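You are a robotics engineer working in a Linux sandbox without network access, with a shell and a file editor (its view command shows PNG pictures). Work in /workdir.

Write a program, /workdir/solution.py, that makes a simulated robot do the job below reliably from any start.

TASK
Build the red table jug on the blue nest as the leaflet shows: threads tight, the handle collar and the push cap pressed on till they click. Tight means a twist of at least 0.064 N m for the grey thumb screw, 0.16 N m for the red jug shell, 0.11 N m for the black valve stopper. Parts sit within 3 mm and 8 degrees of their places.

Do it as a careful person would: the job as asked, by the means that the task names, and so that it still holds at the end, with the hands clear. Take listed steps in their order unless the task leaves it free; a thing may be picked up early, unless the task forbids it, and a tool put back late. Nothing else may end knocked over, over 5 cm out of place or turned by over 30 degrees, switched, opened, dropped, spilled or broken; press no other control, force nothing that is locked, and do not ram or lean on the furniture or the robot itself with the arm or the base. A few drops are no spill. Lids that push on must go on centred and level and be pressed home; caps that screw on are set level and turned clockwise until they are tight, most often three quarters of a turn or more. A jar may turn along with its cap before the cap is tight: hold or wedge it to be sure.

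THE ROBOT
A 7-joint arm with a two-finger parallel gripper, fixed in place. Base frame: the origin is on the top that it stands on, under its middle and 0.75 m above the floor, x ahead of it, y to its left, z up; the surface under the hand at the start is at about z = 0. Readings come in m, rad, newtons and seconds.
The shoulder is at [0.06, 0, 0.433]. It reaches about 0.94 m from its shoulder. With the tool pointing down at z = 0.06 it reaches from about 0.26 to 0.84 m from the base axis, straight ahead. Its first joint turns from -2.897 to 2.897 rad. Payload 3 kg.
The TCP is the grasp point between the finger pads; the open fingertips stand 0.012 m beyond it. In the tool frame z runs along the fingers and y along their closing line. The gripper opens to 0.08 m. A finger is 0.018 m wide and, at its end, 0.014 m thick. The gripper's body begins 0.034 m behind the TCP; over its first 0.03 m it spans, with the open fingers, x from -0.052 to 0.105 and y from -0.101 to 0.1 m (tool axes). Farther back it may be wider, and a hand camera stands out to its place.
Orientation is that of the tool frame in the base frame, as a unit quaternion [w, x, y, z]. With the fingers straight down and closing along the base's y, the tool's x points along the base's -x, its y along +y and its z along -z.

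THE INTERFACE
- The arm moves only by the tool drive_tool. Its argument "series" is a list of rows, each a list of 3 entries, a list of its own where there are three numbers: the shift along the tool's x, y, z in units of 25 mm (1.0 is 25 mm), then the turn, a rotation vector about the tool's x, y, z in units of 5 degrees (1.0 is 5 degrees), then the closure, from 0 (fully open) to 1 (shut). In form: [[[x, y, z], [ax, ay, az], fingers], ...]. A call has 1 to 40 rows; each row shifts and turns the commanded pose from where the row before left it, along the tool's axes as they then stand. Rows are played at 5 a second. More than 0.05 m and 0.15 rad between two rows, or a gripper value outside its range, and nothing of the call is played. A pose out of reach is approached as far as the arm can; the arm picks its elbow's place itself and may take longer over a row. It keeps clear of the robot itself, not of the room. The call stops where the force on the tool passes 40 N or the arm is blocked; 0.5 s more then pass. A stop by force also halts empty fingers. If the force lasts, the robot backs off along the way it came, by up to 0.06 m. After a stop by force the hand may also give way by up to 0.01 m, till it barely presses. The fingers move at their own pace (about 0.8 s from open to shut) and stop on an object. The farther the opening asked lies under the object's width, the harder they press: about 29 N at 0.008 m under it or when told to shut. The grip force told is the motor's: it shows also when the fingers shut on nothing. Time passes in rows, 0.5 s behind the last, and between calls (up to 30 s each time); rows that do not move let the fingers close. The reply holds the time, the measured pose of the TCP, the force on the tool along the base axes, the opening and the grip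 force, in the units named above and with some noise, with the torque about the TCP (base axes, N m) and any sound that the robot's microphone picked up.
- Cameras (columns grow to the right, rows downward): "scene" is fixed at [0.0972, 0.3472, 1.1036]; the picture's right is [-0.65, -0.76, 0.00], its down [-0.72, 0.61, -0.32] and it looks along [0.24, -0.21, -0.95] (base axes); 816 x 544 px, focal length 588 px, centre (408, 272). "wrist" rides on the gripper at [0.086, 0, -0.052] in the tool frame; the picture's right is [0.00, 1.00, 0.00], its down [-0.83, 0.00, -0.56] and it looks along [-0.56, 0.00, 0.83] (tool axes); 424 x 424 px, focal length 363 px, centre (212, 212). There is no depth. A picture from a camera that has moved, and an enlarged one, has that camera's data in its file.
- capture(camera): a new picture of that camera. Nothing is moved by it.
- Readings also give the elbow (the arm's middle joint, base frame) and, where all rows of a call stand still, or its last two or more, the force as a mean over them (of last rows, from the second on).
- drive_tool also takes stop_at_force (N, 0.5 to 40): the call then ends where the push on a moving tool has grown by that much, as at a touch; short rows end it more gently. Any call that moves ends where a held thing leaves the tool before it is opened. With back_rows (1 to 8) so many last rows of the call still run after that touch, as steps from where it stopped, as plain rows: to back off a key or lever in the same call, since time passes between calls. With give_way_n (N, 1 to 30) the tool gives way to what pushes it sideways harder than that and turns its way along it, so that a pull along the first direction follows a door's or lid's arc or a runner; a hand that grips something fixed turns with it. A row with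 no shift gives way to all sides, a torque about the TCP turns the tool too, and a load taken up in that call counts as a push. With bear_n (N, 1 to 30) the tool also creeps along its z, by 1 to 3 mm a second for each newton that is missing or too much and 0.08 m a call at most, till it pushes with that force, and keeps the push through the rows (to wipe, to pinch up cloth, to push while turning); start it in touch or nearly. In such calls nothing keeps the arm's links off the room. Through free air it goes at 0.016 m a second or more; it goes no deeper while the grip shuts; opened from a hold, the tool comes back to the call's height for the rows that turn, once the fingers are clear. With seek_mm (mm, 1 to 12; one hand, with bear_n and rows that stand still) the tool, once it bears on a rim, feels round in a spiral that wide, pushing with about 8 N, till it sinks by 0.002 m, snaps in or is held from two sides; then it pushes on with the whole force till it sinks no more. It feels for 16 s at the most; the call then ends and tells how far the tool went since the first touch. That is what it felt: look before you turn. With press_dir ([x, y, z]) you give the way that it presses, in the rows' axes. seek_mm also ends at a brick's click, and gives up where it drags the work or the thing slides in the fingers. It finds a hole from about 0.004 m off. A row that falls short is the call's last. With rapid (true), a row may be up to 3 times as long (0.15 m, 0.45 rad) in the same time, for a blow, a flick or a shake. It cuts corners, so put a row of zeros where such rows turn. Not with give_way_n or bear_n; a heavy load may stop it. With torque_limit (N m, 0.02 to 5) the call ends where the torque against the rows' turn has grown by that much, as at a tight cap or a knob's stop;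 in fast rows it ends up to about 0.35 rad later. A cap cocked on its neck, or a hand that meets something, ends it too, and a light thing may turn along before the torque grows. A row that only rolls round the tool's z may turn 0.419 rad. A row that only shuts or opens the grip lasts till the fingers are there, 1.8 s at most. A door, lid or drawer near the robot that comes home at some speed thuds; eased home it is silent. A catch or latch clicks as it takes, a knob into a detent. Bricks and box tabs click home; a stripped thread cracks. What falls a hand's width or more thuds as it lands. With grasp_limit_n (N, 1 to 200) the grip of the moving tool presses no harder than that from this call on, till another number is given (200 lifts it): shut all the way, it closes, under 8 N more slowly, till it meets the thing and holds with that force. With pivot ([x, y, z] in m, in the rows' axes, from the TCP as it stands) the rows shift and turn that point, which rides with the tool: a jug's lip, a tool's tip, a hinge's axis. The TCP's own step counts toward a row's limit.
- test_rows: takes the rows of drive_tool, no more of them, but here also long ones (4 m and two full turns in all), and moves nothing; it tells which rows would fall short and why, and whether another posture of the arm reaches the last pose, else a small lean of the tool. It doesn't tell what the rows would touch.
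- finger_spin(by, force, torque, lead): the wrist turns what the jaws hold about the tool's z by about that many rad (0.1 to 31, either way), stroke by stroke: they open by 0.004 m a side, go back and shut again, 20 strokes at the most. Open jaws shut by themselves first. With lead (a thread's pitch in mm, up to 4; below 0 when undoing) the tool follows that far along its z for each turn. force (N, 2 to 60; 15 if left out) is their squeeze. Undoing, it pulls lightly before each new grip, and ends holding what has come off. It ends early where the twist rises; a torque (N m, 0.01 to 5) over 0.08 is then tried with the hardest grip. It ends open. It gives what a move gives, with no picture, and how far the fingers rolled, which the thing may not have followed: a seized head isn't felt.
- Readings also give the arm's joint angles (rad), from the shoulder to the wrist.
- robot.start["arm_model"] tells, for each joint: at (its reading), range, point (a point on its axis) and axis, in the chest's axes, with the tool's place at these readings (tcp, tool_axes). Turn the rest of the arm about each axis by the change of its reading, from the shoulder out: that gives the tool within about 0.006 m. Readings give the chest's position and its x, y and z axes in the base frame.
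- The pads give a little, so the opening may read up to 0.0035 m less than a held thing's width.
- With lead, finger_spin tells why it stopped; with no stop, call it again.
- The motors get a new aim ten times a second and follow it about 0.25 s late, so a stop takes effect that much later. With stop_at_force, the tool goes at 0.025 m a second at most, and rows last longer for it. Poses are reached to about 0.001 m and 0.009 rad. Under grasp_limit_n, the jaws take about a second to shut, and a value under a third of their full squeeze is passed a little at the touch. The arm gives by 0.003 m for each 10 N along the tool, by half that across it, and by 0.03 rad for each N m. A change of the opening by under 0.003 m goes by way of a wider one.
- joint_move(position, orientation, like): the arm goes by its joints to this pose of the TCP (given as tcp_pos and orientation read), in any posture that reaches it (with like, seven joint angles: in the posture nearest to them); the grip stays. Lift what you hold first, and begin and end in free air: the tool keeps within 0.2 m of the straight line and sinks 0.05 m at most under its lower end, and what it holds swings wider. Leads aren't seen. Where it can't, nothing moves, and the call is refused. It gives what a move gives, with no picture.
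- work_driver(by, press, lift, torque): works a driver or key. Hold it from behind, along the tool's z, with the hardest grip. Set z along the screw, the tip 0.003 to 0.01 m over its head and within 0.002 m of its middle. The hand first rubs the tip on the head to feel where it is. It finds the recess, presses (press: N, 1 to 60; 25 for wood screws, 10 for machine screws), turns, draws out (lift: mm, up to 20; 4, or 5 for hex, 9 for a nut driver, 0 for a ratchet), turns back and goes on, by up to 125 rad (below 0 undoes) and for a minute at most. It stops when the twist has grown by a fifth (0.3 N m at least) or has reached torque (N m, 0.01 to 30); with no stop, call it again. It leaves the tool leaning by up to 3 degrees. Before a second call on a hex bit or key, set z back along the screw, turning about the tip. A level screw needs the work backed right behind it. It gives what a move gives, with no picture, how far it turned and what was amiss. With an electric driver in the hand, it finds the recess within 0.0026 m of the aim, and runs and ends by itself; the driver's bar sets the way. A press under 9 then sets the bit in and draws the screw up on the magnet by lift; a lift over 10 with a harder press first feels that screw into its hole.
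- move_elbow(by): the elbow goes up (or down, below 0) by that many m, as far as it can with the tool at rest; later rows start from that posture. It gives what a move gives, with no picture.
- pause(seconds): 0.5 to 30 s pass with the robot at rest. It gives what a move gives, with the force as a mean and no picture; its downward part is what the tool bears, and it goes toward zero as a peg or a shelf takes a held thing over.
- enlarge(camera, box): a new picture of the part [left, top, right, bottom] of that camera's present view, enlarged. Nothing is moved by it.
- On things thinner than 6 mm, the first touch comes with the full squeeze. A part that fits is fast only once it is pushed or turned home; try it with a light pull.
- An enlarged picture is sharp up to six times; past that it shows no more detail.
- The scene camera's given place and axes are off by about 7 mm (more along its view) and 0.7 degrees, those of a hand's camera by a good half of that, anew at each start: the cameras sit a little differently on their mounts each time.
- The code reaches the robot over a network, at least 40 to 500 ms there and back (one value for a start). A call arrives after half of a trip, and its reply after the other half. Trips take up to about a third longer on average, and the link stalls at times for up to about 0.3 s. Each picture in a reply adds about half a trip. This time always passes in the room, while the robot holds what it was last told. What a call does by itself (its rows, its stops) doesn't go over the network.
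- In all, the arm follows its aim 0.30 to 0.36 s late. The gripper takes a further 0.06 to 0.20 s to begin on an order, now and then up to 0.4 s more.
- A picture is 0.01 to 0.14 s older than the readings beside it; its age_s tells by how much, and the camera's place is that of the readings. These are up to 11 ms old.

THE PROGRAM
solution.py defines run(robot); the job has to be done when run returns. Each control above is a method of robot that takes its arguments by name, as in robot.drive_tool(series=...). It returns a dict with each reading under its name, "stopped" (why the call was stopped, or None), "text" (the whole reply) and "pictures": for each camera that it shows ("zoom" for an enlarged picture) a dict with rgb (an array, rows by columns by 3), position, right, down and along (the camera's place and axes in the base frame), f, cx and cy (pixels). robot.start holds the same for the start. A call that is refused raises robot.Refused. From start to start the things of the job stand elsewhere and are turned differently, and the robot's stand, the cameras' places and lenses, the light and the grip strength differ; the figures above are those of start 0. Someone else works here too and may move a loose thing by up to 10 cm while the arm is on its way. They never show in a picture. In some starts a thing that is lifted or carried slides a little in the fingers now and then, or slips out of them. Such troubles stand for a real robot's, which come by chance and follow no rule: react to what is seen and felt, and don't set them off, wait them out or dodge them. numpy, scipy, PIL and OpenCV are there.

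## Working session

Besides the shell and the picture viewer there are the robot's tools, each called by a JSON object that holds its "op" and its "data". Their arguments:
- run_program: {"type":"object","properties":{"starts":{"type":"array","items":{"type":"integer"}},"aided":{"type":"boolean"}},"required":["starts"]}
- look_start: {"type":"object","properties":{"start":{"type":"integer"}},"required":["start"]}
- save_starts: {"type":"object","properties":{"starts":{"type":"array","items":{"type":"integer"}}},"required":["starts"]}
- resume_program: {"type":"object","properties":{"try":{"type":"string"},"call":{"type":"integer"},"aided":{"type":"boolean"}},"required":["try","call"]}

Start 0 reads:
time: 0.0
tcp_pos: [0.4433, -0.1078, 0.3746]
orientation: [0.0, 0.0, 1.0, 0.0]
wrist_force: [-0.7, -0.4, 0.2]
torque: [0.03, 0.03, 0.02]
grip_width: 0.0799
grasp_force: 0.0
joint angles: [-0.265, -0.382, -0.009, 2.627, -0.005, 0.897, -0.271]
elbow: [0.0173, 0.0111, 0.7578]
chest position: [-0.0001, -0.0001, 0.4329]
chest axes: [[1.0, -0.0002, 0.0], [0.0002, 1.0, 0.0], [0.0, 0.0, 1.0]]
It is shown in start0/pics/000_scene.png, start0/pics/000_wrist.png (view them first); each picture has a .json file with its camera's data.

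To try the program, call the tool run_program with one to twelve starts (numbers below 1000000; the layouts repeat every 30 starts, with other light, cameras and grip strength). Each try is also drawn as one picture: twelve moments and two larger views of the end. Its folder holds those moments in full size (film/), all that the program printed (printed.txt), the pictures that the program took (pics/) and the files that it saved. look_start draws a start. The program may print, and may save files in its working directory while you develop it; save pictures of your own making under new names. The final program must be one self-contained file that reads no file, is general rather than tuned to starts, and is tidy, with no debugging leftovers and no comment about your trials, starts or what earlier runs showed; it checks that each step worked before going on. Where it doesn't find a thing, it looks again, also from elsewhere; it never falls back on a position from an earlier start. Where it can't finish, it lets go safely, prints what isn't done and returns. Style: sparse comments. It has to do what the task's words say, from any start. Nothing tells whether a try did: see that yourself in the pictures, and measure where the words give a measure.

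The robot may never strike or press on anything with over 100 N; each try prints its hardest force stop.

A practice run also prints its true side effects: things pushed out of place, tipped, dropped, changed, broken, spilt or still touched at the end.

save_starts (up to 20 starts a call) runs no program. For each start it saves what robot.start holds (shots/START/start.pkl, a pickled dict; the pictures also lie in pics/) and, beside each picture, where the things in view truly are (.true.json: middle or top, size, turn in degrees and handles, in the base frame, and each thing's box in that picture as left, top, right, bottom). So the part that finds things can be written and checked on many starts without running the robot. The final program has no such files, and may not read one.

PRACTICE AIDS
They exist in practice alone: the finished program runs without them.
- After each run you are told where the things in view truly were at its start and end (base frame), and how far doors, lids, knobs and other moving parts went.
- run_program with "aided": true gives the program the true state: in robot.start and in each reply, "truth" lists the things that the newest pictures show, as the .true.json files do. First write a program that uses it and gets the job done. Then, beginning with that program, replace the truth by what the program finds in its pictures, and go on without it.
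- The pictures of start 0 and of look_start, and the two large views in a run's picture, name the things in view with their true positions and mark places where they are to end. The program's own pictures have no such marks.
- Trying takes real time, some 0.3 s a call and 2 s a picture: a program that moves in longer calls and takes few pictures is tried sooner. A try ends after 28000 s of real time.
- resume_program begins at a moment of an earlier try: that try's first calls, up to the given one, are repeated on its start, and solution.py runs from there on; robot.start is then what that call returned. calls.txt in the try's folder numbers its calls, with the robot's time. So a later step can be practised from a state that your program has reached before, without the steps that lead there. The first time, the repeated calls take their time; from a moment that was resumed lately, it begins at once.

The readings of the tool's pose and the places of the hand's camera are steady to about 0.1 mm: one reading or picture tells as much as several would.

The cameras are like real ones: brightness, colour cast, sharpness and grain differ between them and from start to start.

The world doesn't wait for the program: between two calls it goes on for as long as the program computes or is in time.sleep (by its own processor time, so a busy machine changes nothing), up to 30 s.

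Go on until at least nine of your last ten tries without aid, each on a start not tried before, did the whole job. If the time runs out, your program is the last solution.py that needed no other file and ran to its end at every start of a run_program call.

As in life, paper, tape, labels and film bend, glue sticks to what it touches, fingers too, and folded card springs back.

```bash
cd /workdir; ls -laR . | head -50; cat start0/pics/*.json; nproc; free -g; python3 -c "import sys, numpy, scipy, cv2, PIL; print(sys.version, numpy.__version__, scipy.__version__, cv2.__version__, PIL.__version__)"
```

```text
.:
total 16
drwxr-xr-x  4 agent agent 4096 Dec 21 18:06 .
drwxr-xr-x 22 root  root  4096 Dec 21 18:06 ..
drwxr-xr-x  2 agent agent 4096 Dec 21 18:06 pics
drwxr-xr-x  3 agent agent 4096 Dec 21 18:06 start0

./pics:
total 8
drwxr-xr-x 2 agent agent 4096 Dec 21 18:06 .
drwxr-xr-x 4 agent agent 4096 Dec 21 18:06 ..

./start0:
total 12
drwxr-xr-x 3 agent agent 4096 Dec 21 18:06 .
drwxr-xr-x 4 agent agent 4096 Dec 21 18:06 ..
drwxr-xr-x 2 agent agent 4096 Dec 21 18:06 pics

./start0/pics:
total 844
drwxr-xr-x 2 agent agent   4096 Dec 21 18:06 .
drwxr-xr-x 3 agent agent   4096 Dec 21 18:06 ..
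-rw-r--r-- 1 agent agent    198 Jan  1  1970 000_scene.json
-rw-r--r-- 1 agent agent 551602 Jan  1  1970 000_scene.png
-rw-r--r-- 1 agent agent    196 Jan  1  1970 000_wrist.json
-rw-r--r-- 1 agent agent 292522 Jan  1  1970 000_wrist.png
{"position": [0.0972, 0.3472, 1.1036], "right": [-0.6475, -0.7621, 0.0], "down": [-0.7226, 0.614, -0.3175], "along": [0.2419, -0.2056, -0.9483], "f": 588.1, "cx": 408.0, "cy": 272.0, "age_s": 0.081}{"position": [0.3577, -0.1076, 0.427], "right": [0.0004, 1.0, 0.0001], "down": [0.8273, -0.0004, 0.5617], "along": [0.5617, -0.0001, -0.8273], "f": 362.8, "cx": 212.0, "cy": 212.0, "age_s": 0.038}2
               total        used        free      shared  buff/cache   available
Mem:               3           0           3           0           0           3
Swap:              0           0           0
3.13.15 (main, Aug  5 2026, 12:25:43) [GCC 15.3.0] 2.3.5 1.16.1 4.12.0 12.3.0
```

View /workdir/start0/pics/000_scene.png

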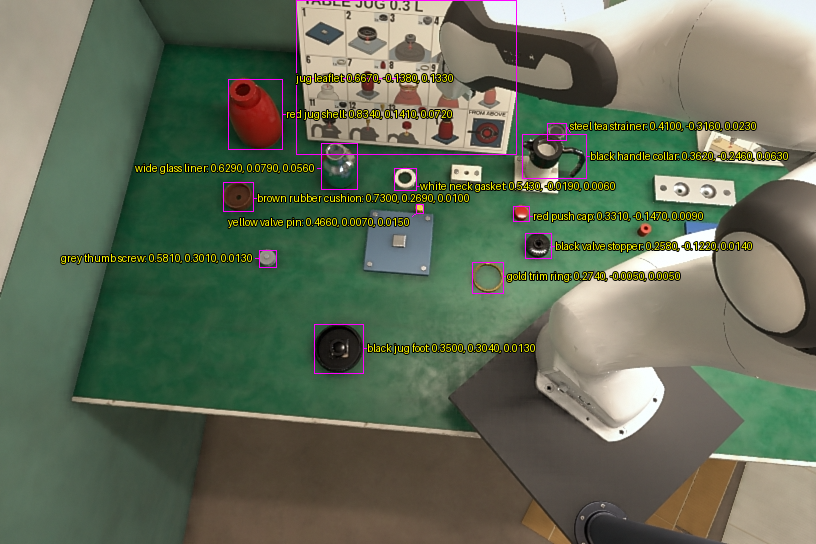

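View /workdir/start0/pics/000_wrist.png

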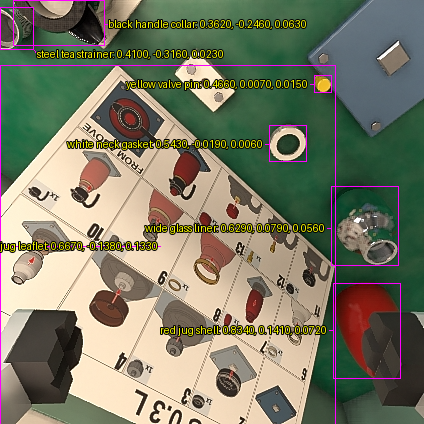

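{"op": "save_starts", "data": {"starts": [0,1,2,3,4,5,6,7,8,9,10,11,12,13,14,15,16,17,18,19]}}

```text
shots/0: start.pkl, pics/000_scene.true.json, pics/000_wrist.true.json
shots/1: start.pkl, pics/000_scene.true.json, pics/000_wrist.true.json
shots/2: start.pkl, pics/000_scene.true.json, pics/000_wrist.true.json
shots/3: start.pkl, pics/000_scene.true.json, pics/000_wrist.true.json
shots/4: start.pkl, pics/000_scene.true.json, pics/000_wrist.true.json
shots/5: start.pkl, pics/000_scene.true.json, pics/000_wrist.true.json
shots/6: start.pkl, pics/000_scene.true.json, pics/000_wrist.true.json
shots/7: start.pkl, pics/000_scene.true.json, pics/000_wrist.true.json
shots/8: start.pkl, pics/000_scene.true.json, pics/000_wrist.true.json
shots/9: start.pkl, pics/000_scene.true.json, pics/000_wrist.true.json
shots/10: start.pkl, pics/000_scene.true.json, pics/000_wrist.true.json
shots/11: start.pkl, pics/000_scene.true.json, pics/000_wrist.true.json
shots/12: start.pkl, pics/000_scene.true.json, pics/000_wrist.true.json
shots/13: start.pkl, pics/000_scene.true.json, pics/000_wrist.true.json
shots/14: start.pkl, pics/000_scene.true.json, pics/000_wrist.true.json
shots/15: start.pkl, pics/000_scene.true.json, pics/000_wrist.true.json
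shots/16: start.pkl, pics/000_scene.true.json, pics/000_wrist.true.json
shots/17: start.pkl, pics/000_scene.true.json, pics/000_wrist.true.json
shots/18: start.pkl, pics/000_scene.true.json, pics/000_wrist.true.json
shots/19: start.pkl, pics/000_scene.true.json, pics/000_wrist.true.json
```

```bash
cd /workdir; ls -R shots | head -30; cat shots/0/pics/*scene.true.json; python3 -c "
import pickle
d=pickle.load(open('shots/0/start.pkl','rb'))
for k,v in d.items():
    if k!='pictures': print(k, repr(v))
for k,v in d['pictures'].items(): print(k,{a:(b if a!='rgb' else b.shape) for a,b in v.items()})
"
```

```text
shots:
0
1
10
11
12
13
14
15
16
17
18
19
2
3
4
5
6
7
8
9

shots/0:
pics
start.pkl

shots/0/pics:
000_scene.json
000_scene.png
000_scene.true.json
{"time_s": 0.0, "things": [{"name": "black jug foot", "centre": [0.35, 0.304, 0.013], "size": [0.092, 0.092, 0.026], "yaw": -129.0, "tilt": 0, "foot_top_z": [0.0, 0.026], "box": [314, 324, 363, 373]}, {"name": "brown rubber cushion", "centre": [0.73, 0.269, 0.01], "size": [0.057, 0.057, 0.019], "yaw": 9.0, "tilt": 0, "foot_top_z": [0.0, 0.019], "box": [223, 182, 253, 211]}, {"name": "wide glass liner", "centre": [0.629, 0.079, 0.056], "size": [0.071, 0.071, 0.112], "yaw": 28.0, "tilt": 0, "foot_top_z": [0.0, 0.112], "box": [321, 143, 357, 189]}, {"name": "white neck gasket", "centre": [0.543, -0.019, 0.006], "size": [0.044, 0.044, 0.011], "yaw": -49.0, "tilt": 0, "foot_top_z": [0.0, 0.011], "box": [394, 168, 416, 190]}, {"name": "gold trim ring", "centre": [0.274, -0.005, 0.005], "size": [0.06, 0.06, 0.009], "yaw": -158.0, "tilt": 0, "foot_top_z": [0.0, 0.009], "box": [472, 262, 503, 293]}, {"name": "steel tea strainer", "centre": [0.41, -0.316, 0.023], "size": [0.036, 0.036, 0.045], "yaw": -58.0, "tilt": 0, "foot_top_z":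 [0.0, 0.045], "box": [547, 123, 566, 140]}, {"name": "yellow valve pin", "centre": [0.466, 0.007, 0.015], "size": [0.014, 0.014, 0.03], "yaw": 8.0, "tilt": 0, "foot_top_z": [0.0, 0.03], "box": [416, 204, 423, 213]}, {"name": "grey thumb screw", "centre": [0.581, 0.301, 0.013], "size": [0.032, 0.032, 0.025], "yaw": 46.0, "tilt": 0, "foot_top_z": [0.0, 0.025], "box": [259, 250, 276, 267]}, {"name": "red jug shell", "centre": [0.834, 0.141, 0.072], "size": [0.098, 0.098, 0.143], "yaw": 133.0, "tilt": 0, "foot_top_z": [0.0, 0.143], "box": [228, 79, 282, 149]}, {"name": "black handle collar", "centre": [0.362, -0.246, 0.063], "size": [0.132, 0.059, 0.112], "yaw": 45.0, "tilt": 0, "foot_top_z": [0.007, 0.119], "box": [522, 134, 586, 178]}, {"name": "black valve stopper", "centre": [0.258, -0.122, 0.014], "size": [0.049, 0.049, 0.028], "yaw": -137.0, "tilt": 0, "foot_top_z": [0.0, 0.028], "box": [525, 233, 551, 258]}, {"name": "red push cap", "centre": [0.331, -0.147, 0.009], "size": [0.029, 0.029, 0.018], "yaw": 20.0, "tilt": 0, "foot_top_z": [0.0, 0.018], "box": [513, 206, 529, 221]}, {"name": "jug leaflet", "centre": [0.667, -0.138, 0.133], "size": [0.42, 0.193, 0.265], "yaw": -135.0, "tilt": 0, "foot_top_z": [0.0, 0.265], "box": [296, 0, 516, 154]}]}stopped None
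text 'time: 0.0\ntcp_pos: [0.4433, -0.1078, 0.3746]\norientation: [0.0, 0.0, 1.0, 0.0]\nwrist_force: [-0.7, -0.4, 0.2]\ntorque: [0.03, 0.03, 0.02]\ngrip_width: 0.0799\ngrasp_force: 0.0\njoint angles: [-0.265, -0.382, -0.009, 2.627, -0.005, 0.897, -0.271]\nelbow: [0.0173, 0.0111, 0.7578]\nchest position: [-0.0001, -0.0001, 0.4329]\nchest axes: [[1.0, -0.0002, 0.0], [0.0002, 1.0, 0.0], [0.0, 0.0, 1.0]]'
time 0.0
tcp_pos [0.4433, -0.1078, 0.3746]
orientation [0.0, 0.0, 1.0, 0.0]
wrist_force [-0.7, -0.4, 0.2]
torque [0.03, 0.03, 0.02]
grip_width 0.0799
grasp_force 0.0
joint angles [-0.265, -0.382, -0.009, 2.627, -0.005, 0.897, -0.271]
elbow [0.0173, 0.0111, 0.7578]
chest position [-0.0001, -0.0001, 0.4329]
chest axes [[1.0, -0.0002, 0.0], [0.0002, 1.0, 0.0], [0.0, 0.0, 1.0]]
arm_model {'at': [-0.26477, -0.3817, -0.00908, 2.62707, -0.00436, 0.8964, -0.27035], 'range': [[-2.86234, 2.86234], [-1.72788, 1.72788], [-2.86234, 2.86234], [0.10472, 3.03687], [-2.86234, 2.86234], [-0.57596, 3.12414], [-3.64774, 2.07694]], 'point': [[0.06, 0.0, 0.0], [0.06, 0.0, 0.0], [-0.0536, 0.0308, 0.2933], [0.0201, 0.01, 0.324], [0.3586, -0.0842, 0.1486], [0.3586, -0.0842, 0.1486], [0.4434, -0.1077, 0.0416]], 'axis': [[0.0, 0.0, 1.0], [0.2617, 0.9652, 0.0], [-0.3595, 0.0975, 0.928], [0.2699, 0.9629, 0.0034], [0.7525, -0.2087, -0.6246], [0.2672, 0.9636, -0.0001], [-0.0002, 0.0, -1.0]], 'slides': [False, False, False, False, False, False, False], 'tcp': [0.4434, -0.1077, -0.0584], 'tool_axes': [[-1.0, 0.0002, 0.0002], [0.0002, 1.0, 0.0], [-0.0002, 0.0, -1.0]]}
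scene {'position': array([0.0972, 0.3472, 1.1036]), 'right': array([-0.6475, -0.7621,  0.    ]), 'down': array([-0.7226,  0.614 , -0.3175]), 'along': array([ 0.2419, -0.2056, -0.9483]), 'f': 588.1, 'cx': 408.0, 'cy': 272.0, 'age_s': 0.081, 'rgb': (544, 816, 3)}
wrist {'position': array([ 0.3577, -0.1076,  0.427 ]), 'right': array([4.e-04, 1.e+00, 1.e-04]), 'down': array([ 8.273e-01, -4.000e-04,  5.617e-01]), 'along': array([ 5.617e-01, -1.000e-04, -8.273e-01]), 'f': 362.8, 'cx': 212.0, 'cy': 212.0, 'age_s': 0.038, 'rgb': (424, 424, 3)}
```

{"op": "save_starts", "data": {"starts": [20,21,22,23,24,25,26,27,28,29,30,31,32,33,34,35,36,37,38,39]}}

```text
shots/20: start.pkl, pics/000_scene.true.json, pics/000_wrist.true.json
shots/21: start.pkl, pics/000_scene.true.json, pics/000_wrist.true.json
shots/22: start.pkl, pics/000_scene.true.json, pics/000_wrist.true.json
shots/23: start.pkl, pics/000_scene.true.json, pics/000_wrist.true.json
shots/24: start.pkl, pics/000_scene.true.json, pics/000_wrist.true.json
shots/25: start.pkl, pics/000_scene.true.json, pics/000_wrist.true.json
shots/26: start.pkl, pics/000_scene.true.json, pics/000_wrist.true.json
shots/27: start.pkl, pics/000_scene.true.json, pics/000_wrist.true.json
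shots/28: start.pkl, pics/000_scene.true.json, pics/000_wrist.true.json
shots/29: start.pkl, pics/000_scene.true.json, pics/000_wrist.true.json
shots/30: start.pkl, pics/000_scene.true.json, pics/000_wrist.true.json
shots/31: start.pkl, pics/000_scene.true.json, pics/000_wrist.true.json
shots/32: start.pkl, pics/000_scene.true.json, pics/000_wrist.true.json
shots/33: start.pkl, pics/000_scene.true.json, pics/000_wrist.true.json
shots/34: start.pkl, pics/000_scene.true.json, pics/000_wrist.true.json
shots/35: start.pkl, pics/000_scene.true.json, pics/000_wrist.true.json
shots/36: start.pkl, pics/000_scene.true.json, pics/000_wrist.true.json
shots/37: start.pkl, pics/000_scene.true.json, pics/000_wrist.true.json
shots/38: start.pkl, pics/000_scene.true.json, pics/000_wrist.true.json
shots/39: start.pkl, pics/000_scene.true.json, pics/000_wrist.true.json
```

```bash
cd /workdir; mkdir -p dev view; cat > dev/sheet.py <<'E'
import pickle,sys,numpy as np
from PIL import Image
def sheet(ids,out,cam='scene',cols=2):
    ims=[pickle.load(open(f'shots/{i}/start.pkl','rb'))['pictures'][cam]['rgb'] for i in ids]
    h,w=ims[0].shape[:2]
    rows=(len(ims)+cols-1)//cols
    S=np.zeros((rows*h,cols*w,3),np.uint8)
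    for k,im in enumerate(ims): S[k//cols*h:k//cols*h+h,k%cols*w:k%cols*w+w]=im
    Image.fromarray(S).save(out)
if __name__=='__main__':
    sheet(range(0,6),'view/s0.png'); sheet(range(6,12),'view/s1.png'); sheet(range(12,18),'view/s2.png')
E
python3 dev/sheet.py
```

```text
(no output)
```

View /workdir/view/s0.png

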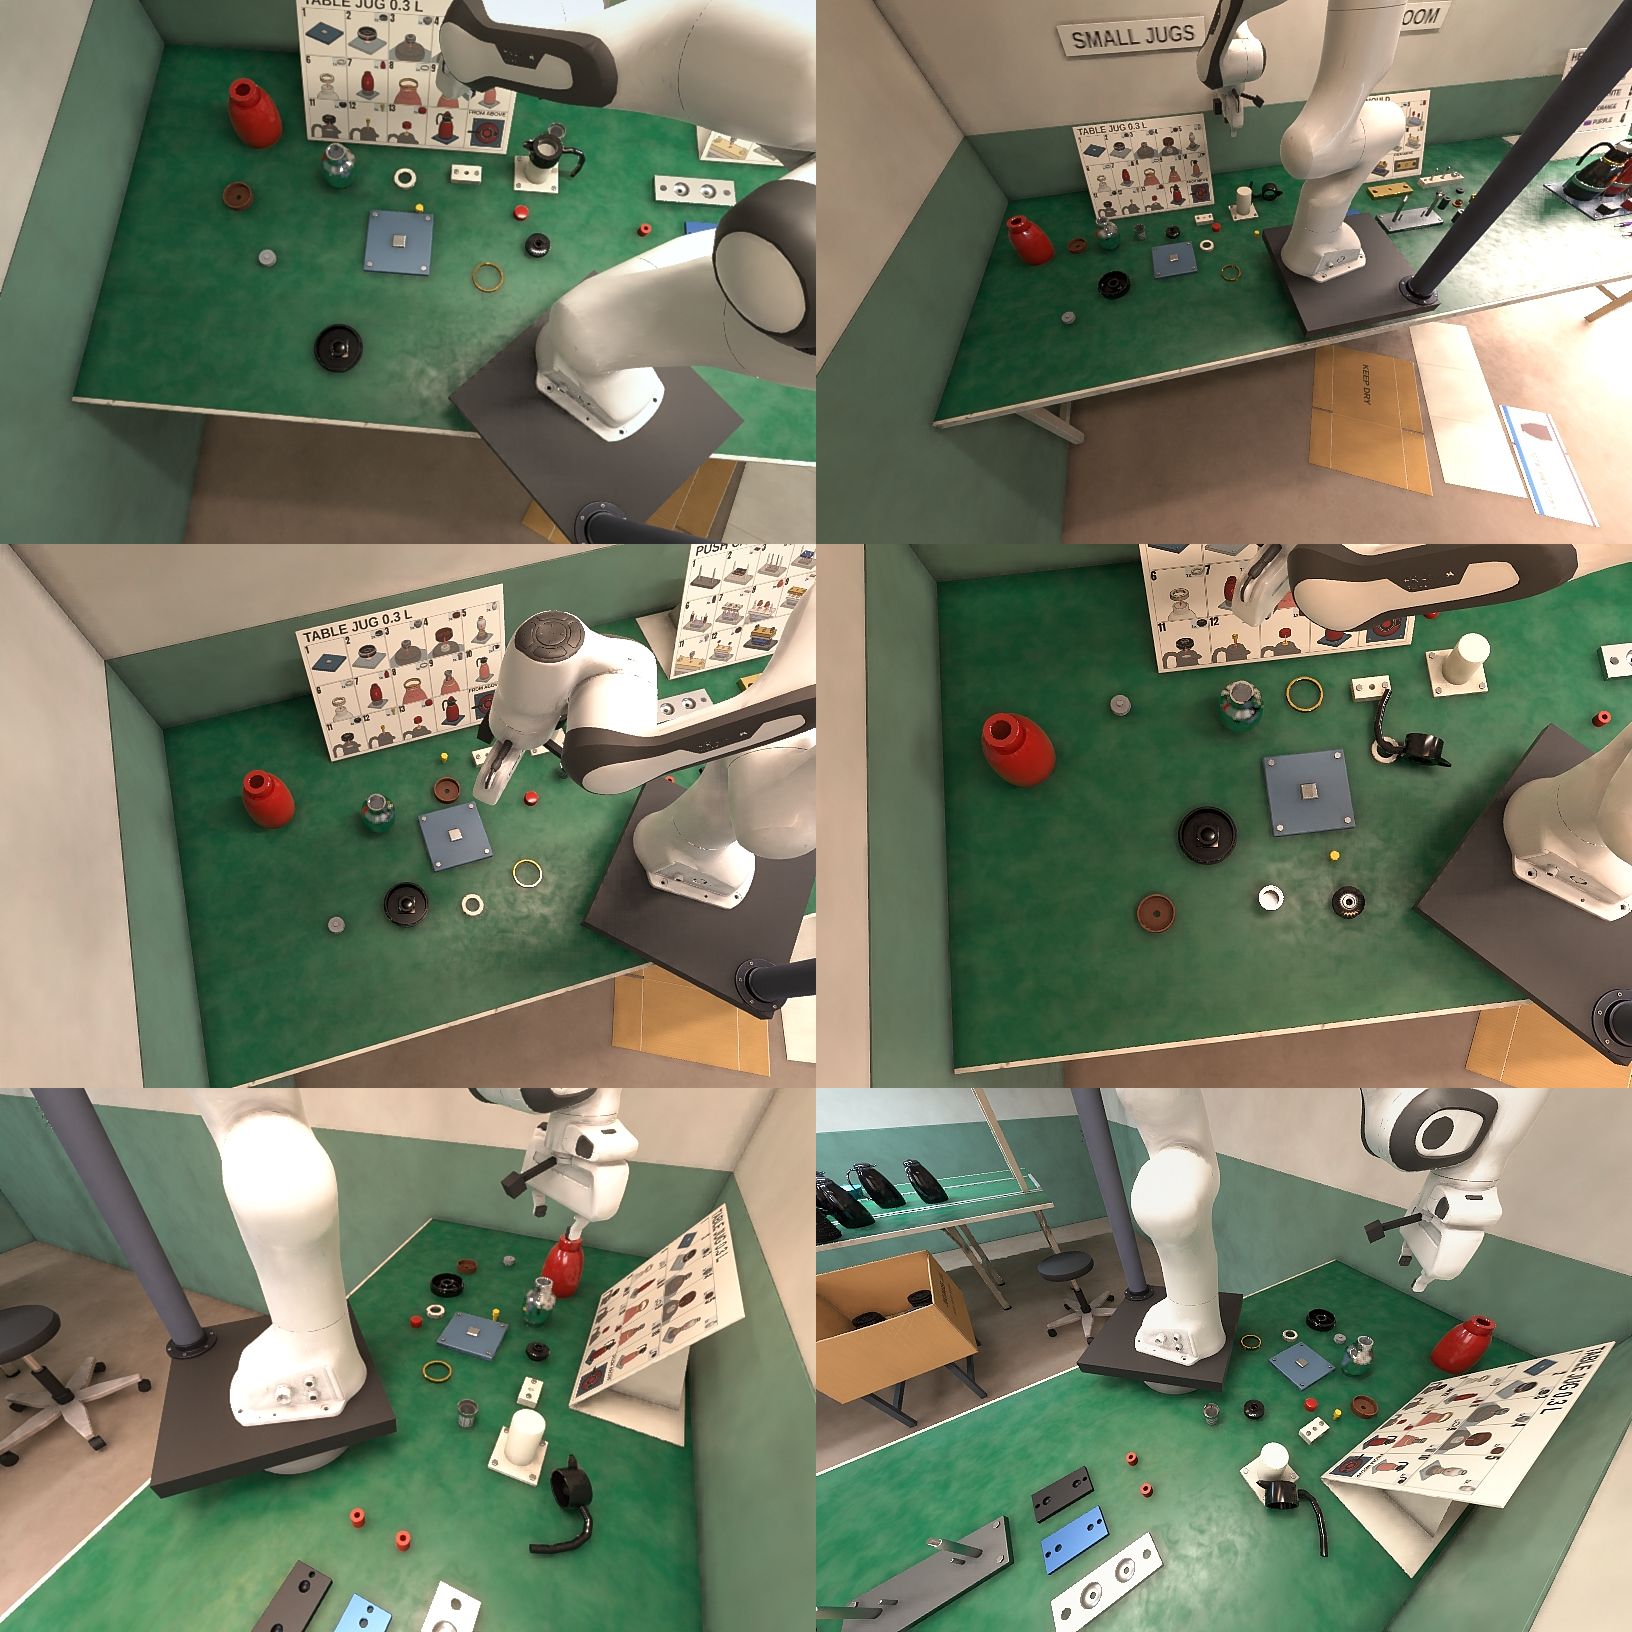

